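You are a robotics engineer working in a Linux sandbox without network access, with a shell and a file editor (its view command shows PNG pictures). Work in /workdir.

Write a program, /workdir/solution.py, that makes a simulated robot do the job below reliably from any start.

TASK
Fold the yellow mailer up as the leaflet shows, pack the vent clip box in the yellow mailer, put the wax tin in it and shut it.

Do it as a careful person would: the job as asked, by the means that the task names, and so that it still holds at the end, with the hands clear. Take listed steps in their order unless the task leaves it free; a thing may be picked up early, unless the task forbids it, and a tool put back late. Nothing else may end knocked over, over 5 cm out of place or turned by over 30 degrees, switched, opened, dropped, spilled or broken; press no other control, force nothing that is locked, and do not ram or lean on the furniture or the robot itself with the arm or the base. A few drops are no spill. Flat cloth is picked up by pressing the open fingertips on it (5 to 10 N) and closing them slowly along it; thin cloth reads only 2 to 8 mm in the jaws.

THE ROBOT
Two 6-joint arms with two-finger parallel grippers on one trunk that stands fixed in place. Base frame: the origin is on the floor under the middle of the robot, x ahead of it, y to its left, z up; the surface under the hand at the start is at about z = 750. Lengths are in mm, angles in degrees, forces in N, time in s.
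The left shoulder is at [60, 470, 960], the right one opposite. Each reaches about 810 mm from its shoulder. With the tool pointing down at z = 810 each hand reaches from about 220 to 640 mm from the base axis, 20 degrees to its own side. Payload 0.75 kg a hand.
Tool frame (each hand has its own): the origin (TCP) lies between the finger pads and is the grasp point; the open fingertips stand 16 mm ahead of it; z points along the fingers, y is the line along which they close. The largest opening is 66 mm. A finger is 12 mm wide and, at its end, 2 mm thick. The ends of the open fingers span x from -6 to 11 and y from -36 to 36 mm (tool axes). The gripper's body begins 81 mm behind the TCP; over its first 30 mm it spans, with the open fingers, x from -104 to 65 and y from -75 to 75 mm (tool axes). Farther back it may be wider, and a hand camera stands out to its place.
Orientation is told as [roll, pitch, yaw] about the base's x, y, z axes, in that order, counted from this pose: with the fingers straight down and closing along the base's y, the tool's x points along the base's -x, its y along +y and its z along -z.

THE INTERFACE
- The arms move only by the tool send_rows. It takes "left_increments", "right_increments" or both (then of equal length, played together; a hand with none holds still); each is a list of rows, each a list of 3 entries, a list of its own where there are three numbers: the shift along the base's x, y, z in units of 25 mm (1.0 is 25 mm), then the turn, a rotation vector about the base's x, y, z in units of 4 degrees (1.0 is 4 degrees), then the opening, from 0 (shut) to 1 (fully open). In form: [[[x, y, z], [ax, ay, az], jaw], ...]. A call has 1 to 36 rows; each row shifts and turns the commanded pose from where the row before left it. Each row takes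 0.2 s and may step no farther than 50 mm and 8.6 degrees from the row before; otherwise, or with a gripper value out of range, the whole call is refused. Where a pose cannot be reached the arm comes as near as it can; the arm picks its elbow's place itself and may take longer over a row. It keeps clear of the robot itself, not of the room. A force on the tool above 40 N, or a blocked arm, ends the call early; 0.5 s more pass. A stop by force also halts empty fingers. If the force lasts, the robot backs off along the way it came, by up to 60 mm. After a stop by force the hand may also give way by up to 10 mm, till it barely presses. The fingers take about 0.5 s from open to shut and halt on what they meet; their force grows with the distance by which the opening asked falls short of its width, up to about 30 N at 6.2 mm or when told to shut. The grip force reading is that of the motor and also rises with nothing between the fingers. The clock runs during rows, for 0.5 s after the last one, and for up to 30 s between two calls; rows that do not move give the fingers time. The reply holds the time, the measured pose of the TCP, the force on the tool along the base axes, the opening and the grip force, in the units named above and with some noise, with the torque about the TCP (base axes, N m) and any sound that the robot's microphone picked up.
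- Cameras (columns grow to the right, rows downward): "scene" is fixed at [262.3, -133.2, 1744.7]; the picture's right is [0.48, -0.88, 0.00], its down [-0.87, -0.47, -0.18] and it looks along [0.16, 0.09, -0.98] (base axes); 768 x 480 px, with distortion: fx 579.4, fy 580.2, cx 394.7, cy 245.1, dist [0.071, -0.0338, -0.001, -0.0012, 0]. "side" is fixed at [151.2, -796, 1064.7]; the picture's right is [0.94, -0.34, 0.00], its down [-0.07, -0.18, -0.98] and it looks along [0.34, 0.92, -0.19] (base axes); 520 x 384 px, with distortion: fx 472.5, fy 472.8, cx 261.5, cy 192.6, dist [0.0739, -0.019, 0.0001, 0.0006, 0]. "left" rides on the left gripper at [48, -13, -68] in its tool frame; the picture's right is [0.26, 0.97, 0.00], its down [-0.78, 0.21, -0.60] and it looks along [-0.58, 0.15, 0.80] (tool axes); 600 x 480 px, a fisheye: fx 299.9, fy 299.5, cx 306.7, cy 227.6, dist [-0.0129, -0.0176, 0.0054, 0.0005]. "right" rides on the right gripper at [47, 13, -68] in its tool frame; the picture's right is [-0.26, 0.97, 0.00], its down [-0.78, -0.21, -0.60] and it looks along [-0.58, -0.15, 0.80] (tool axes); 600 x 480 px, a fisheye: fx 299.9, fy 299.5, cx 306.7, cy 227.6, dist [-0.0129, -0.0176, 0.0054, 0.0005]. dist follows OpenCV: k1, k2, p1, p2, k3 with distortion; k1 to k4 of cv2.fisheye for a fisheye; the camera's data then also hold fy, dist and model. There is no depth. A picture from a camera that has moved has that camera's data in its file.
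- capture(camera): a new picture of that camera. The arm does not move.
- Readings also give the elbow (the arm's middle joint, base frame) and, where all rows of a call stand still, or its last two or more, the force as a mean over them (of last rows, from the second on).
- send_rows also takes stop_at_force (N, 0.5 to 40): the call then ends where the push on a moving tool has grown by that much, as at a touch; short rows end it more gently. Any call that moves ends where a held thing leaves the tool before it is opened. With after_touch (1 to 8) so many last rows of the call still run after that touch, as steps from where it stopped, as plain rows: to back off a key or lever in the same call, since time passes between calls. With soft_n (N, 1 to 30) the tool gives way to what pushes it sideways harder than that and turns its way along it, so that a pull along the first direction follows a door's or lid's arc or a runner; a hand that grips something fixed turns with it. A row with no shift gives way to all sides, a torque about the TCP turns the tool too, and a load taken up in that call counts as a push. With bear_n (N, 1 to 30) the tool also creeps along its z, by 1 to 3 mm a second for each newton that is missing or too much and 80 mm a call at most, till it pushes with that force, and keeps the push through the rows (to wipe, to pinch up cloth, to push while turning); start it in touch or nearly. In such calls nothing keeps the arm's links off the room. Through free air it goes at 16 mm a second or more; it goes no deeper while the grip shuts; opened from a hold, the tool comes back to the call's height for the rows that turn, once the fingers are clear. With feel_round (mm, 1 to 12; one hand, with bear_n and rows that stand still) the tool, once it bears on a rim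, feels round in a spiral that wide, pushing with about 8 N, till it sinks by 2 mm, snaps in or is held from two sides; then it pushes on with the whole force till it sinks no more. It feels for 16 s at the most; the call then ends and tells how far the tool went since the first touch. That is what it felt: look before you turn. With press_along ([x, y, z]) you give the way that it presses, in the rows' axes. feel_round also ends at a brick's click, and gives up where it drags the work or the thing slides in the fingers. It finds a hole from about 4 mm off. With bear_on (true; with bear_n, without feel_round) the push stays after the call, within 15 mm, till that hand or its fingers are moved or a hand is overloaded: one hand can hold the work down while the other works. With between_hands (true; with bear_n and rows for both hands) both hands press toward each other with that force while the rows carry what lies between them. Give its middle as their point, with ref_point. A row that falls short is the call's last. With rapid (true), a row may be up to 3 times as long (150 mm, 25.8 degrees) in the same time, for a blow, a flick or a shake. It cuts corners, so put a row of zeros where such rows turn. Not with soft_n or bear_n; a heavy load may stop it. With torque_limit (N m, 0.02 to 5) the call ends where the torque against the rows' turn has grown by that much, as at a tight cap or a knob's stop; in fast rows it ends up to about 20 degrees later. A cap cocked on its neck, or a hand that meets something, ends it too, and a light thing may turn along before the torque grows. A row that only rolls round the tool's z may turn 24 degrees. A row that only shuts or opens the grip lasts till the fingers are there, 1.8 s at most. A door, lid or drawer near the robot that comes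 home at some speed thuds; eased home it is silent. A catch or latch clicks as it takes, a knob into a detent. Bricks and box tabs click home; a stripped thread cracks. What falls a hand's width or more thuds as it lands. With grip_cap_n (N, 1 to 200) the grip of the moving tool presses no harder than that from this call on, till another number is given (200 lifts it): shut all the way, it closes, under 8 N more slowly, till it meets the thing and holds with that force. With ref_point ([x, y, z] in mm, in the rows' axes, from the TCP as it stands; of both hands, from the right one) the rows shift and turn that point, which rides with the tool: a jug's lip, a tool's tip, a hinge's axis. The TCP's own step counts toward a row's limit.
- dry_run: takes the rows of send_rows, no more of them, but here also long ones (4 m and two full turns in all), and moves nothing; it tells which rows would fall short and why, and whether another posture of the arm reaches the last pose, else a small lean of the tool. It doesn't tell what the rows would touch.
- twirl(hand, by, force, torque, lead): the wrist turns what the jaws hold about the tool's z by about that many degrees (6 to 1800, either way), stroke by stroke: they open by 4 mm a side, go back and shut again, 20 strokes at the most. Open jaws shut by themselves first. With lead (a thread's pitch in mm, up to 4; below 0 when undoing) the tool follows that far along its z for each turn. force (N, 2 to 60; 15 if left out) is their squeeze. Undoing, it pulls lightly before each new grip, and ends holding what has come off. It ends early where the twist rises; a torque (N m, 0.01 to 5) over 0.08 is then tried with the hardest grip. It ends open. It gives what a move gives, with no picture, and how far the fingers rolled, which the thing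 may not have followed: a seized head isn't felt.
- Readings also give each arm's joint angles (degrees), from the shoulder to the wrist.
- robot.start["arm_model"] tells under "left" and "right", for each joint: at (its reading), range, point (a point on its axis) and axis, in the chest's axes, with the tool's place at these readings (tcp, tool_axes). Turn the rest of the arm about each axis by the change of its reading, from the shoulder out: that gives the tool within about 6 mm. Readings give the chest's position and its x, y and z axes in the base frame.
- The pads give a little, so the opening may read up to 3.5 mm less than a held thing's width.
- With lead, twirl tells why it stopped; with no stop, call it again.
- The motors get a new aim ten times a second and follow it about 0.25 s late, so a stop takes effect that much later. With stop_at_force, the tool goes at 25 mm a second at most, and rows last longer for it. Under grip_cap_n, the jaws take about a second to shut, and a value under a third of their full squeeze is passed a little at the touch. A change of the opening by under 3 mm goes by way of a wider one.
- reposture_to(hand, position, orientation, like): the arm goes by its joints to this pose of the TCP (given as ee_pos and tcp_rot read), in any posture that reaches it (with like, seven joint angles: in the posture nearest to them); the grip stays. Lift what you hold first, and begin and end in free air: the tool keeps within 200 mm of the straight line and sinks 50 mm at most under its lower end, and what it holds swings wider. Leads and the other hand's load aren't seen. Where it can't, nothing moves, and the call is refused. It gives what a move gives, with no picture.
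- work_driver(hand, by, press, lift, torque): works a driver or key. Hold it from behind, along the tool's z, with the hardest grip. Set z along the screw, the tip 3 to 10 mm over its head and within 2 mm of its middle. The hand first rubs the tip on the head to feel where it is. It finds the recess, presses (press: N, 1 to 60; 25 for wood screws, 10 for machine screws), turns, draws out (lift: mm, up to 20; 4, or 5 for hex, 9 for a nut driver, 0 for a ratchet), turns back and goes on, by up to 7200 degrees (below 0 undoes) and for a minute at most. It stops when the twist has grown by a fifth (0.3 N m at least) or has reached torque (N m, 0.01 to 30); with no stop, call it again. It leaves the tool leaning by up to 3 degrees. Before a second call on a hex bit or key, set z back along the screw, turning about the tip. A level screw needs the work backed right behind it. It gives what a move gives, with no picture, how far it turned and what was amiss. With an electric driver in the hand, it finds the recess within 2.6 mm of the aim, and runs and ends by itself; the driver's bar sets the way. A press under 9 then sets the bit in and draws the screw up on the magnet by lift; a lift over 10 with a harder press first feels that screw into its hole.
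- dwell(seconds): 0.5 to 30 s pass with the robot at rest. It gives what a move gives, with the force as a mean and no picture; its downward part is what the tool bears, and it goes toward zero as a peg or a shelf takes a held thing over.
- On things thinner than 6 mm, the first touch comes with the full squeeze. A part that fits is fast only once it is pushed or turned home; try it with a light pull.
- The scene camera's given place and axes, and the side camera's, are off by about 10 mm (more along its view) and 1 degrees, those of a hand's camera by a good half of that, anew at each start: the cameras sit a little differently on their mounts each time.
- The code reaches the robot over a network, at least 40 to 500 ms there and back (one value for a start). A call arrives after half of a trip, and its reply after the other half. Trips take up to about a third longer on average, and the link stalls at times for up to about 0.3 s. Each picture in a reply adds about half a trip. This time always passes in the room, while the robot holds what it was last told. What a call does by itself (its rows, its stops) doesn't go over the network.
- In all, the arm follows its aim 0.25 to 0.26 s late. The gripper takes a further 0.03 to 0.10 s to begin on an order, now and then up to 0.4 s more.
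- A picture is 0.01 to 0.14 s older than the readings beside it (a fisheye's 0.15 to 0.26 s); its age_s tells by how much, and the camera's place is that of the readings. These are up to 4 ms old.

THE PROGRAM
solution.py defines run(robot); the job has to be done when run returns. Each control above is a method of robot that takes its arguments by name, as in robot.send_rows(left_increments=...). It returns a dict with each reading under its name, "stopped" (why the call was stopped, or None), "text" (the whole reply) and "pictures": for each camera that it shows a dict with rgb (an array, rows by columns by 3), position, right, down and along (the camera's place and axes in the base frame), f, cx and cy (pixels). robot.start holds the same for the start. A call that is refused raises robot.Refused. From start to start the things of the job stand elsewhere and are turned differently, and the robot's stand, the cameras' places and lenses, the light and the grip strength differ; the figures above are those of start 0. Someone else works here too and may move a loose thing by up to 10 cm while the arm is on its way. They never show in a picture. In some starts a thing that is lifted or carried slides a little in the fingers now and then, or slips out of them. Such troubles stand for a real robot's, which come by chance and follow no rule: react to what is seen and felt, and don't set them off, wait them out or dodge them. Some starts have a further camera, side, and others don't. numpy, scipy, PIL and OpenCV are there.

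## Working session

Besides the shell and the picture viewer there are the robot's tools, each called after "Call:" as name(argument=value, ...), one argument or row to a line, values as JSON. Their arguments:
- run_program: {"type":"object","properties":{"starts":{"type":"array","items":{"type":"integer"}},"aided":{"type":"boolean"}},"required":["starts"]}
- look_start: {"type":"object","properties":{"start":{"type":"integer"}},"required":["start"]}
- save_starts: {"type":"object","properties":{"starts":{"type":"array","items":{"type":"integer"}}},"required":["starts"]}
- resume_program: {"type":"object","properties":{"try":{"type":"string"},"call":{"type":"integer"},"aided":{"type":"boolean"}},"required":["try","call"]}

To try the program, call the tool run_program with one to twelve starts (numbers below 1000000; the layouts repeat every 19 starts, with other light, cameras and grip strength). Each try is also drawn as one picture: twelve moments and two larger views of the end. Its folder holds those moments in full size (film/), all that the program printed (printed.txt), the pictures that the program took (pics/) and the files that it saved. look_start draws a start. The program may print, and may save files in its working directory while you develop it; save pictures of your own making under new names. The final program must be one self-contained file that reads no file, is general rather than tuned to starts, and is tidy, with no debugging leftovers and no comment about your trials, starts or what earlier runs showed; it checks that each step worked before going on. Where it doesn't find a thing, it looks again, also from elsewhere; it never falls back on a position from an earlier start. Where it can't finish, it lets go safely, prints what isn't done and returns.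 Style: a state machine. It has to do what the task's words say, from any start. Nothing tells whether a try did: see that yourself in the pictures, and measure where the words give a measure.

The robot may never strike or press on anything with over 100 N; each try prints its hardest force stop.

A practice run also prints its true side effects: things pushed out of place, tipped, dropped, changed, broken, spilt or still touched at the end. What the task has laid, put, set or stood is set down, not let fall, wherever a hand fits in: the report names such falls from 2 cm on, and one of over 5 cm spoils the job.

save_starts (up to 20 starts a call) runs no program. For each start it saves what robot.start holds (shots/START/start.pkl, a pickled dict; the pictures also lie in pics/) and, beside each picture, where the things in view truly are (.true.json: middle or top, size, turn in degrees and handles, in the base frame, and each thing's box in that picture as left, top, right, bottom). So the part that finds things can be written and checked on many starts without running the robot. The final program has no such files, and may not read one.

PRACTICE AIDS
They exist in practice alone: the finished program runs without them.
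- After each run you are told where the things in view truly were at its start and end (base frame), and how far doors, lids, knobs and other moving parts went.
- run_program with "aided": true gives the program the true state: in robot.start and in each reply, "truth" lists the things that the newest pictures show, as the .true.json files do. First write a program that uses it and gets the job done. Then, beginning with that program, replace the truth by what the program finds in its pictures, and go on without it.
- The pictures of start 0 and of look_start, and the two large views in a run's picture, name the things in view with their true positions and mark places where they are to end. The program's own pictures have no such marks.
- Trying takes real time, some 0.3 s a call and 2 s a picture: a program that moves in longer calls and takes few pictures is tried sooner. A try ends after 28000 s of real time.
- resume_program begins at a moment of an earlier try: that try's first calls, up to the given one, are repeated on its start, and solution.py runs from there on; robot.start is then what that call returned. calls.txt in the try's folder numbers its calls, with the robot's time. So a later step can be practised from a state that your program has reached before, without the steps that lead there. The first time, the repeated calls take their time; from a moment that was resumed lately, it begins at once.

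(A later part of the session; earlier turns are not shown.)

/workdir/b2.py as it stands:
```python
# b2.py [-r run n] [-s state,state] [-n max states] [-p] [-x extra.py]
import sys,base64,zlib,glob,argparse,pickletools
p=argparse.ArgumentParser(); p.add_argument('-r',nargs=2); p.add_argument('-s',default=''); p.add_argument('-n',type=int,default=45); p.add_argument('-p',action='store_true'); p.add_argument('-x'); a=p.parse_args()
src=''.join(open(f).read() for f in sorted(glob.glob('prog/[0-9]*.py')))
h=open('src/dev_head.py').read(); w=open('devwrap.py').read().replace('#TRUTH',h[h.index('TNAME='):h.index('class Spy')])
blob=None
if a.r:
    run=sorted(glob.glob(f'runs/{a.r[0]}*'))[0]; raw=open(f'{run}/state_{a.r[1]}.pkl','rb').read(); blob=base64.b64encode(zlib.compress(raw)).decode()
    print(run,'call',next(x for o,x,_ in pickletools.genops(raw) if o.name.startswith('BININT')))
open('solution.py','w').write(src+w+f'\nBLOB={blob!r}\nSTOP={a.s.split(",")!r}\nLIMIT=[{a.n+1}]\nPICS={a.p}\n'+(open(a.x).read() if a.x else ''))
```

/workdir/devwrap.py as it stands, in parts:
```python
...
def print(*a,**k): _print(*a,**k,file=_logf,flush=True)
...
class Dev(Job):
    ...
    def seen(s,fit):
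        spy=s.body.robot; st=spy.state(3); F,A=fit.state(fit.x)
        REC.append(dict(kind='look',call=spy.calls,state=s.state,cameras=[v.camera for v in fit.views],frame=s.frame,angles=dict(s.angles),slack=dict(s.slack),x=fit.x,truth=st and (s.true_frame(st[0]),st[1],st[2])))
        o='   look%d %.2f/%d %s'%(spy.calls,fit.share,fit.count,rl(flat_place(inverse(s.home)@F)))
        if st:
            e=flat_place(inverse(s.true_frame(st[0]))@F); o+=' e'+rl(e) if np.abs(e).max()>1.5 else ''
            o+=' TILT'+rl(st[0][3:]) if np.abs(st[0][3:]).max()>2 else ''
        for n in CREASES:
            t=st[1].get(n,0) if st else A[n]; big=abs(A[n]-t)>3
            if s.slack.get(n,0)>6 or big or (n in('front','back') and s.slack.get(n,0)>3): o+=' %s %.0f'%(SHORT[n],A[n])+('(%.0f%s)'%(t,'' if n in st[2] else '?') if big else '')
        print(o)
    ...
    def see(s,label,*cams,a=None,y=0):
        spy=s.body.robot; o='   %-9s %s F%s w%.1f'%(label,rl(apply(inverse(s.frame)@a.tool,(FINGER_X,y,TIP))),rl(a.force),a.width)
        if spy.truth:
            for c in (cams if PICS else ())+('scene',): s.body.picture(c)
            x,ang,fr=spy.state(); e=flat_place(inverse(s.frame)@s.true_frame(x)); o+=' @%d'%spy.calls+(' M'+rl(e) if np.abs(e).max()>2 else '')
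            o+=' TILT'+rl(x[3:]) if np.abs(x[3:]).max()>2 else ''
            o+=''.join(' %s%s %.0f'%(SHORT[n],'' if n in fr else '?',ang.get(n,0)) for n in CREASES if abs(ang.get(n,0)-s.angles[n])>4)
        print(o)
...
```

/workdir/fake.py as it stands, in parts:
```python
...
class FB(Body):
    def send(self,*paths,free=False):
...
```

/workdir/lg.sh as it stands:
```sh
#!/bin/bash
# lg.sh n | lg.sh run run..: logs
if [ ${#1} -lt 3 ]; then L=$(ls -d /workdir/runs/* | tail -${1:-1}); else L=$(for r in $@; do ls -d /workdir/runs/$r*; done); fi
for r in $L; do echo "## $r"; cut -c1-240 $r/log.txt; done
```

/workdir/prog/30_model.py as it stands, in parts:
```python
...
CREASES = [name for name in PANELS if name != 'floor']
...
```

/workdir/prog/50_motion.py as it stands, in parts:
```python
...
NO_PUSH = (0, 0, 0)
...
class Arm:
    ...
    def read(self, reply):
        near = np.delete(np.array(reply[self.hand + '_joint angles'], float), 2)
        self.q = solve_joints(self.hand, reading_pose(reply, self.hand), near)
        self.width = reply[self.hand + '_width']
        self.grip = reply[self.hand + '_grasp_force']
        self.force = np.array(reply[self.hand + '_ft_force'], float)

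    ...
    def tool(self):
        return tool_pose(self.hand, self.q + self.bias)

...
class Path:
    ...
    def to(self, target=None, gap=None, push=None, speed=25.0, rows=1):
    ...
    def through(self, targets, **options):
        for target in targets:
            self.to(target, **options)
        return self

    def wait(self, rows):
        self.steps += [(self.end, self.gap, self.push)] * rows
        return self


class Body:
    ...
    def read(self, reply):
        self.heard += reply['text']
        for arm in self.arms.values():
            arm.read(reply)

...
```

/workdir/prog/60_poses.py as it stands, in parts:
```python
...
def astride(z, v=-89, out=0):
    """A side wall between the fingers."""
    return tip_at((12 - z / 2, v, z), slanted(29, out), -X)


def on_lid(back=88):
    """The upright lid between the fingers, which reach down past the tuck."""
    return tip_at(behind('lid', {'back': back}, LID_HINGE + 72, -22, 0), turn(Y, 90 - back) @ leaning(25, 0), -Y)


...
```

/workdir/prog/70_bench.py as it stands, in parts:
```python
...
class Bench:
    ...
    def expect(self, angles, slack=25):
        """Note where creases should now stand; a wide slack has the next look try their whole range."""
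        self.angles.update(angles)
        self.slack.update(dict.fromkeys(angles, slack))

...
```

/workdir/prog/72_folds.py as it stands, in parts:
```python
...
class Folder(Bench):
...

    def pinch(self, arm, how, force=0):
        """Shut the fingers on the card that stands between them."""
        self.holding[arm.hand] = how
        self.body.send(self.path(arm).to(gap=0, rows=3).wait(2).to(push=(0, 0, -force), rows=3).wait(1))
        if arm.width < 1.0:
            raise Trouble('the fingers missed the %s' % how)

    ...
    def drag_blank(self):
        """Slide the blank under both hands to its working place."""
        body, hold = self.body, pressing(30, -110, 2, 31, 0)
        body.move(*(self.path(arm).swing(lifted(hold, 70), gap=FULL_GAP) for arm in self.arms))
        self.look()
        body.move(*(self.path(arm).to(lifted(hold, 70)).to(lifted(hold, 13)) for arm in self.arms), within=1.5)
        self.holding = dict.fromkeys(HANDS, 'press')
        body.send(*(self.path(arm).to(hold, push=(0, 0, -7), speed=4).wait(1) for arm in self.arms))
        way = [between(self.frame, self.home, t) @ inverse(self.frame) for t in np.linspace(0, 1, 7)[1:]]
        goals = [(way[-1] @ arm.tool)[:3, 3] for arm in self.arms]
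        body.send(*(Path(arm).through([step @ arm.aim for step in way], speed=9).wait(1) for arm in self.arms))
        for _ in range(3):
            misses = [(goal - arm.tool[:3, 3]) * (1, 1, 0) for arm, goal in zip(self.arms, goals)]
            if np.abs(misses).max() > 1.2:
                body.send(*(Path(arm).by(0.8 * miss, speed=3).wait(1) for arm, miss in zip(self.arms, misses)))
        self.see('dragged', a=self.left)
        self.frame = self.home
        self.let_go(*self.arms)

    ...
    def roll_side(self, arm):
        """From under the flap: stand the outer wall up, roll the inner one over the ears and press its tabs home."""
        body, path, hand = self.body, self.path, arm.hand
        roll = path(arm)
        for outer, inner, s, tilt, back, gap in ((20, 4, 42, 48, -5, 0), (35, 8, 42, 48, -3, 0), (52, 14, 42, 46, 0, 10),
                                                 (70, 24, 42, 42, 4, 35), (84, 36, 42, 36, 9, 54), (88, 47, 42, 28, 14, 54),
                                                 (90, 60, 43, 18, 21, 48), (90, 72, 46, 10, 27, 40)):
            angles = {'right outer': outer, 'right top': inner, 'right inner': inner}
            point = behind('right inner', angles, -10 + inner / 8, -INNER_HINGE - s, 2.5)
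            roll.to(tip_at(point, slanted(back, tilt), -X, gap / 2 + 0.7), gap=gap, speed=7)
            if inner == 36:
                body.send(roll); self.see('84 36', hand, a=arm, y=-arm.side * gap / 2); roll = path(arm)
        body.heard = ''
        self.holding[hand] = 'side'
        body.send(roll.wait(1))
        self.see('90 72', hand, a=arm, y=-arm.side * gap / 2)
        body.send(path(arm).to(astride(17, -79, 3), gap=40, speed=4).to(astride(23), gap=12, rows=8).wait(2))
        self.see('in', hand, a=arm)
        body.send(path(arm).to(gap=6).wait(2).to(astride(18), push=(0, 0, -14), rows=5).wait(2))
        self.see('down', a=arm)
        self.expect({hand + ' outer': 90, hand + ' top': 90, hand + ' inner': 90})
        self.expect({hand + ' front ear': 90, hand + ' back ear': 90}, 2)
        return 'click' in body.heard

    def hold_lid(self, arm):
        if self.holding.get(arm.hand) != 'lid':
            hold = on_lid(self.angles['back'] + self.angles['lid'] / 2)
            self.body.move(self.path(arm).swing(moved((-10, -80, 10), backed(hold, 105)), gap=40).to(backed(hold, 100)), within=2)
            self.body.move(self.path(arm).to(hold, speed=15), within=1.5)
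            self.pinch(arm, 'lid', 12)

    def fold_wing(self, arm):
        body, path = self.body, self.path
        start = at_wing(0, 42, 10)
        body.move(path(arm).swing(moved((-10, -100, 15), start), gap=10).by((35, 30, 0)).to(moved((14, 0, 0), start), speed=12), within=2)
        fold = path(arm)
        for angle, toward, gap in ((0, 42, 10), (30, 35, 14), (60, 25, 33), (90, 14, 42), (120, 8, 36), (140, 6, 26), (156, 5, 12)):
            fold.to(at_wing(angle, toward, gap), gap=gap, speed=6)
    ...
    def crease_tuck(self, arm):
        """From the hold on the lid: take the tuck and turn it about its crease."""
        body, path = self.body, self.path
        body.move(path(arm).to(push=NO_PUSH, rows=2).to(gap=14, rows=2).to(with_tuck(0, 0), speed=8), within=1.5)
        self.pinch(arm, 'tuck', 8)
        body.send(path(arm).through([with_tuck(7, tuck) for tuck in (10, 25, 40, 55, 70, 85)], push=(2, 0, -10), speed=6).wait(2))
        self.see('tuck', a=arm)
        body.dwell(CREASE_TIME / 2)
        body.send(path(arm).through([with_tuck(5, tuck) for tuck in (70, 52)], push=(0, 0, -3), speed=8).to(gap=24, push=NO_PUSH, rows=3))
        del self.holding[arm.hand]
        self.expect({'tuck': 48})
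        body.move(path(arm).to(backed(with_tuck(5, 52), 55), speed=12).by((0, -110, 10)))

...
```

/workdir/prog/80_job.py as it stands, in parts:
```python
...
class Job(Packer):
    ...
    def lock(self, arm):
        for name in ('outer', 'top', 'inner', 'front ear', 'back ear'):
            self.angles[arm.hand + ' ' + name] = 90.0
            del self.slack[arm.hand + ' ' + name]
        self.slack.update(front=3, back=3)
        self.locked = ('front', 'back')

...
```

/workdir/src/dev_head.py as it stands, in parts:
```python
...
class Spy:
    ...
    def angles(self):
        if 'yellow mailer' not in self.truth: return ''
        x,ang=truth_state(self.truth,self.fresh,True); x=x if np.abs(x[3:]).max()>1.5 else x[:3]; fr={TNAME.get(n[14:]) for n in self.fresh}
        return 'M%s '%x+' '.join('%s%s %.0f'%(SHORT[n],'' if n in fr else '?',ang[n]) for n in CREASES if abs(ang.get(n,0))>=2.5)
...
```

```bash
cd /workdir; ./lg.sh 050
```

```text
## /workdir/runs/050_start0
== 1 survey call 0 t0
   calib [0.7 1.3 0.8 0.6 1.  0.6] 10 [ 0.4  0.1 -0.2 -1.2 -0.6 -2.4] [ 1.3  0.5 -0.6 -4.3  0.6 -0.8]
   off [ 1.7 -2.1] edge 256 blank [361 2 11]
== 2 make_room call 25 t46
   spot26 box scene [461 224 -78] 0.86 true[462 225 758 -75]
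   spot27 tin scene [542 -222 0] 0.95 true[541 -222 758 13]
   aside vent clip box [461.3 223.5 -78. ] [556. 214.]
   spot33 box left [461 226 -76] 0.76 true[462 225 758 -75]
   held      [140 205 6] F[2 -1 5] w44.2 @38
   put       [231 175 7] F[-1 -0 4] w44.2 @46
== 3 make_room call 50 t130
   spot51 box scene [557 212 -12] 0.86 true[558 212 758 -10]
   spot52 tin scene [542 -222 0] 0.95 true[541 -222 758 13]
== 4 place_blank call 52 t130
   look56 0.80/362 [11 0 11]
   dragged   [38 105 5] F[-7 4 16] w65.7 @64 M[-8 -2 -8]
   look69 0.83/479 [3 -3 2]
== 5 place_blank call 69 t154
   look73 0.82/345 [3 -3 2]
   dragged   [31 110 6] F[-8 2 14] w65.4 @82
   look87 0.83/479 [1 -3 1] F 0(-3?) B 0(4?) LID 0(-4?)
== 6 lift_front call 87 t176
   front up  [-62 -33 48] F[-8 -7 1] w66.2 @95 M[3 -1 0] F 69
   look100 0.82/310 [4 -4 2] F 33
== 7 lift_back call 100 t206
   tilted    [51 -39 125] F[-6 -3 2] w66.2 @106 M[35 2 -0] TILT[47 -0 79] F 52 B 79
   look113 0.83/311 [-1 2 1] F 34 B 39
== 8 stand_front call 113 t241
   front bent [-14 32 32] F[-10 -10 6] w66.2 @116 M[2 -1 0] F 138
   look122 0.82/311 [1 1 2] F 82 B 39
== 9 stand_back call 122 t272
   back bent [11 -58 38] F[11 7 -0] w0.0 @126 B 136
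   look132 0.83/286 [0 1 1] F 81 B 79
== 10 right_ears call 132 t304
   front ear [-29 -63 21] F[1 -2 2] w0.2 @135 F 74 RFE 148
   back ear  [29 -67 23] F[-6 -4 4] w0.2 @140 F 74 B 72 RBE 140
   look146 0.83/354 [1 1 1] F 73 B 72 RFE 89 RBE 85(140?)
== 11 left_ears call 146 t347
   front ear [-32 63 22] F[-1 4 3] w0.0 @153 LFE 149
   back ear  [32 68 24] F[-6 6 5] w0.0 @158 LBE 143
   look164 0.86/347 [2 2 1] F 73 B 72 LFE 91 LBE 87(143?)
== 12 left_side call 164 t399
   look169 0.83/415 [2 1 1] F 73 B 72
   lifted    [-12 235 9] F[-4 1 4] w0.0 @176 M[-1 -2 -1] TILT[24 -0 11] F 62
   look183 0.85/376 [4 -14 1] F 72 B 72
   clamped   [-0 -65 50] F[6 4 4] w13.4 @187
   look190 0.91/251 [5 -14 1] F 86 B 84 RFE 108(104) RBE 103(100)
   84 36     [-8 56 87] F[-4 6 4] w53.7 @192 M[1 -9 0] LO 90 LT 38 LI 15 RFE 113 RBE 108
   90 72     [-5 50 29] F[-3 4 4] w40.3 @194 M[1 -9 0] LO 89 LT 96 LI 47 RFE 113 RBE 107
   ! 195 stopped in row 13 (left hand): the held thing left the tool; the commanded pose is now the measured one
   in        [-4 82 23] F[1 -4 0] w12.8 @196 M[-1 -7 1] LO 90 LT 78 LI 101 RFE 112
   ! 197 heard: click
   down      [-4 82 22] F[-2 -1 24] w8.5 @198 M[-1 -8 0] LO 90 LT 82 LI 98
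   click True
   look204 0.83/368 [4 -22 2] F 87 B 85 LO 89 LT 85 LI 90(97) RFE 91(88) RBE 86
== 13 right_side call 204 t482
   lifted    [-13 -233 10] F[-5 -1 4] w0.0 @212 M[0 3 -1] TILT[24 -10 -0] LT 83 LI 98
   under     [-11 -202 9] F[-4 -3 4] w0.0 @215 LT 84 LI 97 RO 11 RT 7 RI 6
   84 36     [-3 -61 85] F[-5 -6 3] w53.5 @217 M[2 1 -0] LT 84 LI 97 RBE 90 RO 90 RT 44 RI 13
   90 72     [-1 -56 28] F[-2 -5 4] w40.3 @219 M[2 1 -0] LT 84 LI 97 RBE 90 RO 90 RT 95 RI 46
   ! 220 stopped in row 13 (right hand): the held thing left the tool; the commanded pose is now the measured one
   in        [1 -90 23] F[1 2 0] w12.7 @221 LT 84 LI 97 RO 90 RT 78 RI 102
   ! 222 heard: click
   down      [2 -89 19] F[-6 -7 24] w8.6 @223 LT 84 LI 97 RBE 90 RO 90 RT 81 RI 100
   click True
   look229 0.75/260 [5 -21 2] LT 90(83) LI 90(96) RO 88 RT 89(81) RI 90(98)
== 14 pack_box call 229 t542
   spot230 box scene [557 212 -12] 0.88 true[558 212 758 -10]
   spot234 box left [559 214 -10] 0.85 true[558 212 758 -10]
   held      [207 231 5] F[-9 2 3] w44.6 @239 LT? 83 LI? 96 RT 81 RI 98
   look245 0.78/170 [5 -21 2] LT 90(83) LI 90(96) RT 90(81) RI 90(98)
   spot246 box left [343 9 4] 0.76 true[344 8 835 2]
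   ahead 0.5150116174996144
   put       [2 30 15] F[-6 11 12] w44.6 @250 LT 83 LI 96 RT? 84 RI 98
   spot253 box left [359 9 0] 0.92 true[360 9 761 2]
   look259 0.79/284 [5 -21 1] LT 90(83) LI 90(96) RT 90(81) RI 90(98)
   packed [ 3.  30.1 -1.3]
== 15 pack_tin call 259 t599
   spot260 tin scene [542 -222 0] 0.95 true[541 -222 758 13]
   spot263 tin right [539 -220 0] 0.96 true[541 -222 758 13]
   held      [178 -203 9] F[-1 -2 7] w52.0 @269 LT 83 LI 96 RT 81 RI 98
   look275 0.80/201 [5 -21 1] LT 90(83) LI 90(96) RT 90(81) RI 90(98)
   spot276 tin right [344 -46 0] 0.89 true[345 -46 838 4]
   ahead 0.5119969628222507
   put       [4 -25 13] F[-2 -1 7] w52.0 @282 LT? 85 LI 96 RT 81 RI 98
   spot285 tin right [360 -47 0] 0.95 true[361 -46 761 5]
   look291 0.78/254 [4 -19 2] LT 90(83) LI 90(96) RT 90(81) RI 90(98)
   packed [  3.6 -27.1  -1.9]
== 16 right_wing call 291 t655
   look300 0.77/149 [4 -19 2] LT 90(83) LI 90(96) RT 90(81) RI 90(98?)
   wing      [51 -62 110] F[10 1 -6] w12.0 @303 M[-3 2 -2] TILT[1 -0 2] LT 83 LI? 96 RT 81 RI 98 RW 158
   look309 0.80/156 [2 -16 0] e[2 1 0] TILT[2 -0 2] LT 90(83) LI 90(96) RT 90(81) RI 90(98?) RW 93
   look314 0.80/275 [0 -16 0] LT 90(83) LI 90(96) RT 90(81) RI 90(98)
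== 17 left_wing call 314 t704
   look321 0.79/199 [1 -17 0] LT 90(83) LI 90(96?) RT 90(81) RI 90(98)
   wing      [49 57 111] F[8 -2 -6] w11.4 @324 M[-3 -1 1] LT 83 LI 96 LW 163 RT 81 RI? 98
   look330 0.79/157 [-3 -18 2] LT 90(83) LI 90(96?) LW 94 RT 90(81) RI 90(98)
== 18 fold_tuck call 330 t741
   tuck      [24 -20 149] F[-2 -3 14] w1.9 @335 M[-6 -3 -0] LID 10 TUCK 87 LT 83 LI? 96 RT 81 RI 98
   look343 0.78/255 [-13 -24 0] TUCK 50 LT 90(83) LI 90(96) RT 90(81) RI 90(98)
== 19 shut_lid call 343 t776
   12 118    [26 -11 135] F[-7 -8 7] w24.2 @346 LID 11 TUCK 118 LT 83 LI? 96 RT 81 RI 98
   58 118    [-23 -9 96] F[1 3 2] w24.3 @348 B 91 LID 54 TUCK 118 LT 84 LI 96 RT 82 RI 98
   72 112    [-31 -9 76] F[0 -2 6] w22.9 @350 M[5 0 -0] B 91 LID 71 TUCK 102 LT 84 LI? 96 RT 82 RI 98
   home      [-45 -14 54] F[1 -1 17] w48.3 @352 M[-0 -3 -1] B 91 LID 92 TUCK 88 LT 84 LI? 96 RT 82 RI 98
   look358 0.89/217 [-14 -26 -1] LID 116(92?) TUCK 97(88?) LT 90(84) LI 90(96) RT 90(82) RI 90(98)
== 20 retire call 358 t816
The mailer is folded, packed and shut.
end t826
## /workdir/runs/050_start14
== 1 survey call 0 t0
   calib [0.8 1.4 1.1 0.6 1.3 0.6] 10 [-1.1 -0.2  0.   1.4  1.9 -0. ] [ 1.1  0.   0.2 -2.1 -1.4 -3. ]
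   off [-1.2  1.5] edge 254 blank [370 50 -0]
== 2 make_room call 25 t53
   spot26 box scene [462 284 16] 0.89 true[466 285 758 17]
   spot27 tin scene [356 -220 0] 0.92 true[356 -221 758 -71]
   aside vent clip box [462.1 283.5  16. ] [554. 244.]
   spot33 box left [465 284 16] 0.89 true[466 285 758 17]
   held      [101 231 8] F[-2 2 5] w44.2 @40
   put       [187 192 8] F[2 -2 6] w44.2 @45
== 3 make_room call 49 t120
   spot50 box scene [551 246 -10] 0.85 true[552 246 758 -9]
   spot51 tin scene [356 -220 0] 0.92 true[356 -221 758 -71]
   aside wax tin [ 355.6 -220.5    0. ] [ 554. -186.]
   spot55 tin right [354 -219 0] 0.95 true[356 -221 758 -71]
   held      [-20 -272 5] F[-2 -2 4] w51.7 @59
   put       [181 -241 5] F[-0 -0 2] w51.7 @67
== 4 make_room call 71 t175
   spot72 box scene [551 246 -10] 0.85 true[552 246 758 -9]
   spot73 tin scene [558 -188 0] 0.89 true[557 -186 758 -71]
== 5 place_blank call 73 t175
   look77 0.80/382 [19 22 1]
   dragged   [3 82 7] F[4 -2 -1] w66.0 @85 M[-14 -17 -0]
   look90 0.83/474 [6 4 0]
== 6 place_blank call 90 t200
   look94 0.81/345 [6 4 0]
   dragged   [27 110 6] F[10 -2 2] w65.8 @103 M[-3 -3 0]
   look108 0.83/474 [3 1 0]
== 7 place_blank call 108 t228
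   look112 0.81/344 [3 1 0]
   dragged   [27 109 6] F[8 -5 0] w65.9 @119
   look124 0.84/473 [1 -0 -0] F 0(5?) B 0(-4?) LID 0(4?)
== 8 lift_front call 124 t252
   front up  [-63 -33 45] F[-7 -6 -2] w66.0 @132 F 68
   look137 0.86/352 [3 -1 0] F 32
== 9 lift_back call 137 t285
   tilted    [51 -41 123] F[-8 -5 1] w65.5 @145 M[35 2 -0] TILT[47 -0 80] F 53 B 79
   look152 0.81/315 [-1 3 0] F 32 B 39
== 10 stand_front call 152 t326
   front bent [-14 31 32] F[-11 -16 9] w66.0 @155 F 140 LFE -6 RFE -6
   look161 0.76/343 [1 2 1] F 74(84) B 39
== 11 stand_back call 161 t360
   back bent [10 -56 39] F[11 7 -0] w0.0 @165 F? 84 B 136
   look171 0.77/313 [-1 2 0] F 74(84) B 79
== 12 right_ears call 171 t395
   front ear [-33 -64 23] F[-3 -4 4] w0.0 @174 RFE 148
   back ear  [28 -68 22] F[-6 -7 4] w0.0 @179 B 71 RBE 139
   look185 0.85/395 [0 2 0] F 74 B 72 RFE 91(88) RBE 84(139?)
== 13 left_ears call 185 t442
   front ear [-30 64 23] F[-1 2 3] w0.0 @192 LFE 149
   back ear  [32 66 23] F[-6 6 4] w0.0 @197 TILT[2 1 -0] LBE 145
   look203 0.82/364 [2 4 0] F 75 B 72 LFE 93(89) LBE 88(145?)
== 14 left_side call 203 t498
   look208 0.84/463 [2 4 0] F 75 B 72 LFE 92(89)
   lifted    [-11 235 8] F[-5 2 5] w0.2 @213 M[-1 -3 -1] TILT[22 -0 12] F 63
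   look220 0.87/417 [6 -11 0] F 75 B 72
   clamped   [-1 -64 50] F[4 3 2] w12.7 @223
   look226 0.85/277 [6 -12 0] F 88 B 87 LFE 93(89?) RFE 110(106) RBE 103
   84 36     [-9 55 86] F[-6 7 4] w54.1 @228 M[1 -8 0] LO 90 LT 41 LI 14 RFE 115 RBE 108
   90 72     [-6 49 31] F[-4 6 4] w40.6 @230 M[1 -9 0] LO 90 LT 99 LI 40 RFE 115 RBE 108
   ! 231 stopped in row 13 (left hand): the held thing left the tool; the commanded pose is now the measured one
   in        [-4 81 24] F[0 0 -1] w11.8 @232 M[1 -7 1] LO 90 LT 70 LI 106
   down      [-4 81 23] F[-4 1 29] w8.4 @234 M[1 -8 0] LO 90 LT 74 LI 106
   click False
   look240 0.86/413 [8 -19 1] F 86 B 81 LO 90 LT 92(77) LI 96(102) RFE 91(88) RBE 85
== 15 right_side call 240 t588
   lifted    [-12 -235 9] F[-5 -2 5] w0.0 @249 TILT[26 -10 -0] LT 77 LI 103
   ! 251 heard: click
   under     [-12 -202 10] F[-4 -3 3] w0.0 @252 LT 80 LI 100 RO 11 RT 7 RI 6
   84 36     [-3 -61 84] F[-6 -7 4] w53.8 @254 LT 80 LI 101 RBE 90 RO 90 RT 45 RI 13
   90 72     [-0 -56 29] F[-3 -6 3] w40.0 @256 M[2 1 0] LT 80 LI 101 RBE 90 RO 90 RT 80 RI 62
   in        [1 -89 24] F[4 6 -6] w12.1 @258 LT 80 LI 101 RBE 89 RO 90 RT 70 RI 108
   down      [1 -89 24] F[-10 -13 29] w8.4 @260 LT 80 LI 101 RBE 90 RO 90 RT 71 RI 109
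   click False
   look266 0.78/312 [11 -19 1] LID -2(1?) LT 90(79) LI 90(100) RO 89 RT 82(70) RI 99(109)
== 16 pack_box call 266 t658
   spot267 box scene [551 246 -10] 0.88 true[552 246 758 -9]
   spot272 box left [552 244 -10] 0.92 true[552 246 758 -9]
   held      [198 229 6] F[4 -2 6] w44.3 @277 LT? 79 LI? 100 RT 70 RI 109
   look283 0.74/186 [11 -19 1] LT 90(79) LI 90(100) RT 90(70) RI 90(109)
   spot284 box left [346 41 0] 0.76 true[346 42 842 2]
   ahead 0.4764613062621911
   put       [1 33 9] F[0 -0 4] w44.3 @289 LT 79 LI 100 RBE 83 RO? -309 RT 44 RI? 109
   spot292 box left [360 44 0] 0.93 true[361 44 761 2]
   look298 0.75/268 [11 -18 1] LT 90(79) LI 90(100) RBE 90(83) RO 90(52) RT 90(44) RI 90(63)
   packed [-0.1 32.1 -1. ]
== 17 pack_tin call 298 t726
   spot299 tin scene [558 -188 0] 0.89 true[557 -186 758 -71]
   spot304 tin right [555 -186 0] 0.95 true[557 -186 758 -71]
   held      [191 -200 6] F[2 1 5] w51.9 @309 LT 79 LI 100 RBE 83 RO 52 RT 44 RI 63
   look315 0.75/179 [11 -18 1] LT 90(79) LI 90(100) RBE 90(83) RO 90(52) RT 90(44) RI 90(63)
   spot316 tin right None 0.67 true[348 -17 838 -80]
   ahead 0
   put       [5 -24 14] F[-2 -0 8] w51.7 @322 LT? 77 LI 100 RBE 83 RO 46 RT 45 RI 63
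   spot325 tin right [368 -13 0] 0.94 true[368 -14 761 -80]
   look331 0.72/238 [11 -18 1] e[2 0 0] LID -2(2?) LT 90(79) LI 90(100) RBE 90(83) RO 90(42) RT 90(45) RI 90(63)
   packed [  6.1 -25.4  -1.1]
== 18 right_wing call 331 t793
   look338 0.67/153 [12 -18 1] e[2 -0 0] LT 90(79) LI 90(100) RBE 90(83?) RO 90(42?) RT 90(45) RI 90(63)
   wing      [62 -73 109] F[9 -5 -6] w12.8 @344 M[-10 15 -2] TILT[11 -0 13] LID 11 LT 79 LI? 100 RBE 83 RO 49 RT 48 RI 68 RW 92
   look350 0.41/111 [3 -3 -3] e[8 0 -0] TILT[11 0 14] LID -1(11) LT 90(79) LI 90(100) RBE 90(83?) RO 90(48?) RT 90(46) RI 90(65) RW 50(54)
   look354 0.52/152 [3 -3 -2] e[8 1 -0] TILT[12 0 15] F 101(86) LID -1(11) LT 90(79) LI 90(100) RBE 90(83?) RO 90(48?) RT 90(43?) RI 90(65) RW 52
== 19 right_wing call 354 t844
   look357 0.52/155 [3 -4 -2] e[8 1 -0] TILT[12 0 15] F 103(86) B 76(80) LID 1(11) LT 90(79) LI 90(100) RBE 90(83?) RO 90(48?) RT 90(45?) RI 90(65)
   wing      [43 -55 111] F[4 2 -2] w11.8 @361 M[-9 -2 1] TILT[13 0 17] F 86 LID 13 LT 79 LI? 100 RBE 83 RO 52 RT 45 RI 63 RW 140
   look367 0.40/109 [3 -6 -0] e[10 1 0] TILT[14 0 18] F 105(86?) B 74(79) LID 2(14) LT 90(79) LI 90(100) RBE 90(83?) RO 90(45?) RT 90(45) RI 90(63) RW 90
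   look371 0.50/141 [2 -6 -0] e[9 1 -0] TILT[14 -0 18] F 106(86) B 75(79) LID 1(14) LT 90(79) LI 90(100) RBE 90(83) RO 90(52?) RT 90(45?) RI 90(63?) RW 89
   look376 0.80/307 [-0 -3 -2] LT 90(79) LI 90(100) RBE 90(83?) RO 90(45) RT 90(44) RI 90(62)
== 20 left_wing call 376 t896
   look385 0.72/166 [1 -4 -2] e[2 -0 0] LT 90(79) LI 90(100?) RBE 90(83) RO 90(44?) RT 90(44) RI 90(62)
   wing      [52 58 117] F[10 -2 -6] w12.2 @391 M[-29 -10 5] TILT[13 0 16] LID 12 LT 79 LI 100 LW -12 RBE 83 RO? 44 RT? 49 RI 62
   look397 0.35/96 [-19 -11 2] e[10 0 0] TILT[15 -0 19] F 104(86) B 74(79) LID -2(14) LT 90(79) LI 90(100?) LW -7(-12) RBE 90(83) RO 90(44) RT 90(44) RI 90(62)
   look401 0.45/122 [-19 -11 1] e[10 0 -0] TILT[16 -0 20] F 107(86) B 76(79) LID -2(14) LT 90(79) LI 90(100?) LW -13 RBE 90(83) RO 90(44) RT 90(44) RI 90(62)
   look405 0.43/112 [-18 -11 1] e[11 0 0] TILT[17 0 21] B 76(79) LID -2(15) LT 90(79) LI 90(100?) LW -14 RBE 90(83) RO 90(44) RT 90(44) RI 90(62)
While folding the left wing: the mailer is not seen as expected.
== 21 left_wing call 405 t958
   look411 0.67/242 [-12 -20 7] B 82(79?) LID -4(0?) LT 90(79) LI 90(100) LW -14 RBE 90(83) RO 90(44) RT 90(44) RI 90(62) RW 83
   look420 0.74/166 [-13 -21 7] LT 90(79) LI 90(100?) RBE 90(83) RO 90(44?) RT 90(44) RI 90(62)
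   wing      [40 41 112] F[4 9 -1] w12.8 @426 M[-28 -17 10] TILT[8 0 10] LID 8 LT 79 LI 100 LW -37 RBE 82 RO? 44 RT? 39 RI 62
While folding the left wing: a move ended early (the hand did not get there).
== 22 left_wing call 428 t1019
   look435 0.65/210 [-25 -32 10] LID -1 LT 90(79) LI 90(100) LW -21 RBE 90(82) RO 90(44) RT 90(44) RI 90(62) RW 83
   look445 0.74/149 [-27 -32 10] LT 90(79) LI 90(100?) RBE 90(82) RO 90(43?) RT 90(44) RI 90(62)
   wing      [42 53 113] F[-4 4 4] w11.5 @448 M[-1 -3 -0] TILT[3 -0 3] LT 79 LI 100 LW -30 RBE 82 RO? 44 RT? 41 RI 62
   look454 0.54/119 [-25 -35 8] e[4 -1 0] TILT[5 -0 7] F 82(86) LID 3(7) LT 90(79) LI 90(100?) LW -31 RBE 90(82) RO 90(43?) RT 90(44) RI 90(62)
== 23 left_wing call 454 t1081
   look457 0.50/108 [-28 -36 8] TILT[5 -0 7] F 79(86) B 75(79) LT 90(79) LI 90(100?) RBE 90(82) RO 90(43?) RT 90(44) RI 90(62)
   wing      [39 51 112] F[-4 4 3] w11.7 @461 TILT[6 -0 7] F 86 B 79 LT 79 LI 100 RBE? 82 RO? 43 RT? 50 RI 62
   look467 0.55/130 [-26 -36 8] e[3 -0 0] TILT[7 -0 9] F 77(86) B 74(79) LT 90(79) LI 90(100?) LW -30 RBE 90(82) RO 90(43?) RT 90(44) RI 90(62)
== 24 left_wing call 467 t1116
   look470 0.53/109 [-29 -37 8] TILT[7 -0 9] F 79(86) B 72(79) LT 90(79) LI 90(100?) RBE 90(82) RO 90(44?) RT 90(44) RI 90(62)
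   wing      [42 52 112] F[-4 5 3] w11.8 @473 TILT[7 0 9] F 86 B 79 LT 79 LI 100 RBE? 82 RO? 43 RT? 51 RI 62
   look479 0.49/109 [-29 -37 7] e[2 -0 0] TILT[9 -0 11] F 79(86) B 70(79) LT 90(79) LI 90(100?) LW -31 RBE 90(82) RO 90(43?) RT 90(44) RI 90(62)
   look483 0.53/110 [-28 -38 7] e[3 -1 0] TILT[9 -0 11] F 78(86) B 72(79) LT 90(79) LI 90(100?) LW -30 RBE 90(82) RO 90(43?) RT 90(44) RI 90(62)
Not done: folding the left wing, folding the tuck, shutting the lid, taking the hands away.
end t1168
```

View /workdir/runs/050_start0/film.png

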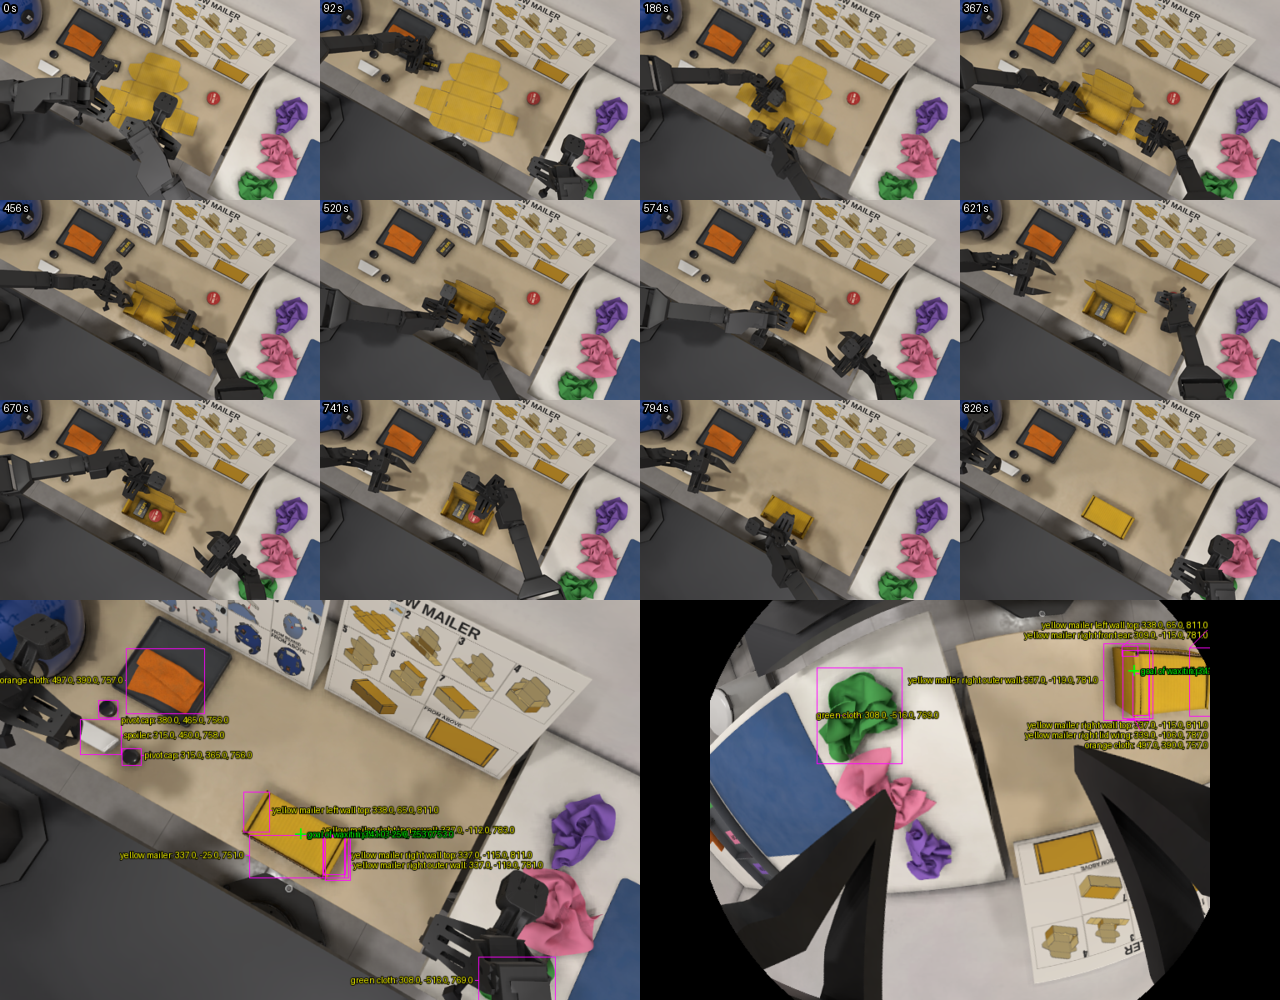

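```bash
cd /workdir; ls runs/050_start0 runs/050_start0/film; cat runs/050_start0/printed.txt | head; ls runs/050_start14/pics | sed -n 1,6p; python3 - <<'E'
import json
t=json.load(open('/workdir/shots/14/pics/000_scene.true.json'))
for x in t:
    if 'inner' in x['name'] or 'top' in x['name'] or 'inside' in x['name']: print(x)
E
```

```text
runs/050_start0:
calls.txt
film
film.png
log.txt
moves.pkl
pics
printed.txt
rec.pkl
solution.py
state_1.pkl
state_10.pkl
state_11.pkl
state_12.pkl
state_13.pkl
state_14.pkl
state_15.pkl
state_16.pkl
state_17.pkl
state_18.pkl
state_19.pkl
state_2.pkl
state_20.pkl
state_3.pkl
state_4.pkl
state_5.pkl
state_6.pkl
state_7.pkl
state_8.pkl
state_9.pkl

runs/050_start0/film:
00_0s.png
01_92s.png
02_186s.png
03_367s.png
04_456s.png
05_520s.png
06_574s.png
07_621s.png
08_670s.png
09_741s.png
10_794s.png
11_826s.png
000_left.json
000_left.png
000_right.json
000_right.png
000_scene.json
000_scene.pngTraceback (most recent call last):
  File "<stdin>", line 4, in <module>
TypeError: string indices must be integers, not 'str'
```

```bash
cd /workdir; python3 - <<'E'
s=open('prog/72_folds.py').read()
a=s.index("            if inner == 36:"); b=s.index("    def hold_lid")
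s=s[:a]+'''        self.holding[hand] = 'side'
        body.send(roll.wait(1))
        self.see('90 72', hand, a=arm, y=-arm.side * gap / 2)
        body.heard = ''
        body.send(path(arm).to(astride(17, -79, 3), gap=40, speed=4).to(astride(26, out=4), gap=12, rows=8).wait(2))
        self.see('in', hand, a=arm)
        self.expect({hand + ' outer': 90, hand + ' top': 82, hand + ' inner': 98})
        self.expect({hand + ' front ear': 90, hand + ' back ear': 90}, 2)
        return self.seat_tabs(arm)

    def seat_tabs(self, arm):
        """Stroke down the doubled wall, then squeeze it and roll the hand, which draws the inner wall down."""
        body, path = self.body, self.path
        for _ in range(3):
            body.send(path(arm).to(gap=7).wait(2).to(astride(17, out=4), push=(0, 0, -8), rows=6).wait(1))
            self.see('stroked', a=arm)
            body.send(path(arm).to(gap=1).wait(2).to(astride(19, out=-5), rows=6).wait(2))
            self.see('rolled', a=arm)
            if 'click' in body.heard:
                return True
            body.send(path(arm).to(gap=12, push=NO_PUSH).wait(2).to(astride(27, out=4), rows=4))
        return False

'''+s[b:]
s=s.replace('''        goals = [(way[-1] @ arm.tool)[:3, 3] for arm in self.arms]
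''','''        shifts = [(way[-1] @ arm.tool - arm.tool)[:3, 3] for arm in self.arms]
        goals = [arm.tool[:3, 3] + shift * (1 + min(0.45, 6 / np.linalg.norm(shift))) for arm, shift in zip(self.arms, shifts)]
''')
s=s.replace("""            self.pinch(arm, 'lid', 12)
""","""            self.pinch(arm, 'lid')
            self.body.send(self.path(arm).to(on_lid(89), speed=4).to(push=(0, 0, -12), rows=3).wait(1))
""")
s=s.replace("""        self.body.send(self.path(arm).to(gap=0, rows=3).wait(2).to(push=(0, 0, -force), rows=3).wait(1))
""","""        self.body.send(self.path(arm).to(gap=0, rows=3).wait(2))
""").replace("def pinch(self, arm, how, force=0):","def pinch(self, arm, how):")
s=s.replace("""        self.pinch(arm, 'tuck', 8)
        body.send(path(arm).through(""","""        self.pinch(arm, 'tuck')
        body.send(path(arm).to(push=(0, 0, -8), rows=3).wait(1).through(""")
open('prog/72_folds.py','w').write(s)
s=open('prog/80_job.py').read()
s=s.replace("""        for name in ('outer', 'top', 'inner', 'front ear', 'back ear'):
            self.angles[arm.hand + ' ' + name] = 90.0""","""        for name, angle in (('outer', 90), ('top', 82), ('inner', 98), ('front ear', 90), ('back ear', 90)):
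            self.angles[arm.hand + ' ' + name] = angle""")
open('prog/80_job.py','w').write(s)
s=open('devwrap.py').read()
s=s.replace("big=abs(A[n]-t)>3","big=abs(A[n]-t)>(4 if n in st[2] else 999) if st else False")
s=s.replace("""            if s.slack.get(n,0)>6 or big""","""            if s.slack.get(n,0)>6 and not(n[-3:] in('top','ner','ter') and abs(A[n]-90)<12) or big""")
s=s.replace("for n in CREASES if abs(ang.get(n,0)-s.angles[n])>4)","for n in CREASES if n in fr and abs(ang.get(n,0)-s.angles[n])>4 or n in ALSO.get(label.split()[0],'').replace('$',a.hand).split(','))")
s=s.replace("REC=[]\n","REC=[]\nALSO=dict.fromkeys(('in','stroked','rolled','90'),'front,back,$ top')\n")
open('devwrap.py','w').write(s)
E
python3 b2.py -r 050_start14 14 -n 2
```

```text
runs/050_start14 call 203
```

Call:
resume_program(
  try="050_start14",
  call=203,
  aided=true,
)

```text
start 14: the program ran to its end; ended at 654 s after 66 calls; force stops 0; side effects: none; picture: runs/051_start14/film.png
truly, at the start (base frame, mm): yellow mailer middle [370.0, 50.0, 751.0], turned -90.0 degrees; vent clip box middle [470.0, 282.0, 758.0], turned 16.0 degrees; yellow mailer inside top [374.0, 50.0, 753.0], turned -90.0 degrees; wax tin middle [354.0, -222.0, 758.0], turned -72.0 degrees; yellow mailer left inner wall middle [370.0, 238.0, 751.0], turned to -0.0 degrees (shut 90.0, open 0.0); yellow mailer left wall top middle [370.0, 206.0, 751.0], turned to -0.0 degrees (shut 90.0, open 0.0); yellow mailer left outer wall middle [370.0, 173.0, 751.0], turned to -0.0 degrees (shut 90.0, open 0.0); yellow mailer left front ear middle [296.0, 160.0, 751.0], turned to -0.0 degrees (shut 90.0, open 0.0); yellow mailer left back ear middle [445.0, 160.0, 751.0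], turned to 0.0 degrees (shut 90.0, open 0.0); yellow mailer right front ear middle [296.0, -60.0, 751.0], turned to -0.0 degrees (shut 90.0, open 0.0); yellow mailer right outer wall middle [370.0, -73.0, 751.0], turned to -0.0 degrees (shut 90.0, open 0.0); yellow mailer right wall top middle [370.0, -106.0, 751.0], turned to -0.0 degrees (shut 90.0, open 0.0); pivot cap middle [315.0, 415.0, 756.0], turned -90.0 degrees; yellow mailer right inner wall middle [370.0, -138.0, 751.0], turned to -0.0 degrees (shut 90.0, open 0.0); yellow mailer front wall middle [294.0, 50.0, 751.0], turned to 0.0 degrees (shut 90.0, open 0.0); yellow mailer left lid wing middle [520.0, 153.0, 751.0], turned to 0.0 degrees (shut 90.0, open 0.0)
truly, at the end (base frame, mm): yellow mailer middle [359.0, 3.0, 751.0], turned -90.0 degrees; vent clip box middle [556.0, 242.0, 758.0], turned -10.0 degrees; yellow mailer inside top [363.0, 3.0, 753.0], turned -90.0 degrees; wax tin middle [554.0, -190.0, 758.0], turned -72.0 degrees; yellow mailer right lid wing middle [422.0, -100.0, 854.0], turned to 0.7 degrees (shut 90.0, open 0.0); yellow mailer right wall top middle [359.0, -86.0, 811.0], turned to 83.3 degrees (shut 90.0, open 0.0); yellow mailer right outer wall middle [359.0, -90.0, 781.0], turned to 90.2 degrees (shut 90.0, open 0.0); yellow mailer right front ear middle [329.0, -87.0, 782.0], turned to 89.7 degrees (shut 90.0, open 0.0); yellow mailer right inner wall middle [359.0, -83.0, 783.0], turned to 96.0 degrees (shut 90.0, open 0.0); yellow mailer left lid wing middle [422.0, 106.0, 854.0], turned to 1.0 degrees (shut 90.0, open 0.0); yellow mailer right back ear middle [391.0, -87.0, 782.0], turned to 89.7 degrees (shut 90.0, open 0.0); yellow mailer left wall top middle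 [359.0, 93.0, 811.0], turned to 80.7 degrees (shut 90.0, open 0.0); yellow mailer left outer wall middle [359.0, 96.0, 781.0], turned to 90.3 degrees (shut 90.0, open 0.0); yellow mailer left front ear middle [329.0, 93.0, 782.0], turned to 89.8 degrees (shut 90.0, open 0.0); yellow mailer left inner wall middle [359.0, 89.0, 783.0], turned to 98.5 degrees (shut 90.0, open 0.0); yellow mailer left back ear middle [390.0, 93.0, 782.0], turned to 89.7 degrees (shut 90.0, open 0.0)
truly, parts that move: yellow mailer left inner wall turns from 90 (shut) to 0 (open) degrees: -0 at the start, -0 to 107.1 on the way, 98.5 at the end; yellow mailer left wall top turns from 90 (shut) to 0 (open) degrees: -0 at the start, -1.2 to 98.8 on the way, 80.7 at the end; yellow mailer left outer wall turns from 90 (shut) to 0 (open) degrees: -0 at the start, -0.1 to 90.4 on the way, 90.3 at the end; yellow mailer left front ear turns from 90 (shut) to 0 (open) degrees: -0 at the start, -10.1 to 151.3 on the way, 89.8 at the end; yellow mailer left back ear turns from 90 (shut) to 0 (open) degrees: 0 at the start, -3.1 to 144.4 on the way, 89.7 at the end; yellow mailer right front ear turns from 90 (shut) to 0 (open) degrees: -0 at the start, -10.1 to 149.4 on the way, 89.7 at the end; yellow mailer right outer wall turns from 90 (shut) to 0 (open) degrees: -0 at the start, -0.1 to 90.4 on the way, 90.2 at the end; yellow mailer right wall top turns from 90 (shut) to 0 (open) degrees: -0 at the start, -1.2 to 84.7 on the way, 83.3 at the end
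```

```bash
cd /workdir; ./lg.sh 1
```

```text
## /workdir/runs/051_start14
== 14 left_side call 203 t496
   look208 0.84/459 [3 3 0] F 74 B 73 LFE 94(90)
   lifted    [-12 235 8] F[-5 2 4] w0.0 @213 M[-1 -3 -1] TILT[23 -1 11] F 63 LFE 90
   look220 0.84/407 [7 -13 0] F 75 B 73
   clamped   [-2 -66 50] F[3 3 6] w12.7 @226 RBE 98
   look229 0.84/267 [8 -14 0] F 87 B 86 RFE 110(104) RBE 103(98)
   90 72     [-6 50 31] F[-3 6 6] w40.3 @232 M[3 -11 0] F 89 B 87 LO 90 LT 99 LI 44 RFE 116 RBE 108
   in        [-5 79 27] F[5 -11 -7] w12.6 @234 M[1 -9 1] F 89 B 86 LO 90 LT 71 LI 104 RFE 114
   stroked   [-4 80 23] F[-11 12 23] w8.7 @236 M[2 -9 0] F 89 B 86 LT 73 LI 107
   ! 237 heard: click
   rolled    [-4 80 22] F[-7 10 17] w8.7 @238 M[2 -9 -0] F 89 B 86 LT 81 RFE 114
   click True
   look244 0.84/381 [10 -26 1] F 82 B 81 LT 85(80) LI 102 RFE 94(89) RBE 85
== 15 right_side call 244 t585
   lifted    [-13 -236 9] F[-4 -1 4] w0.0 @251 M[-2 -0 -0] TILT[22 -10 0]
   under     [-12 -201 8] F[-5 -3 3] w0.0 @254 M[-3 -0 -1] RO 12 RT 7 RI 6
   90 72     [-1 -55 31] F[-3 -4 5] w39.6 @257 M[-3 0 -1] F? 82 B? 81 RFE 89 RBE 89 RO 89 RT 84 RI 55
   ! 258 stopped in row 13 (right hand): the held thing left the tool; the commanded pose is now the measured one
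   in        [-0 -88 24] F[-1 -3 0] w11.6 @259 M[-4 -0 -1] F? 81 B? 80 RFE 89 RBE 89 RO 90 RT 70 RI 107
   ! 260 heard: click
   stroked   [4 -88 21] F[-5 -4 22] w9.1 @261 F? 82 B? 80 RT 80
   rolled    [4 -89 20] F[-4 -7 17] w8.6 @263 F? 82 B? 81 RT 85
   click True
   look269 0.80/303 [9 -25 1] RT 77(83)
== 16 pack_box call 269 t652
end t652
```

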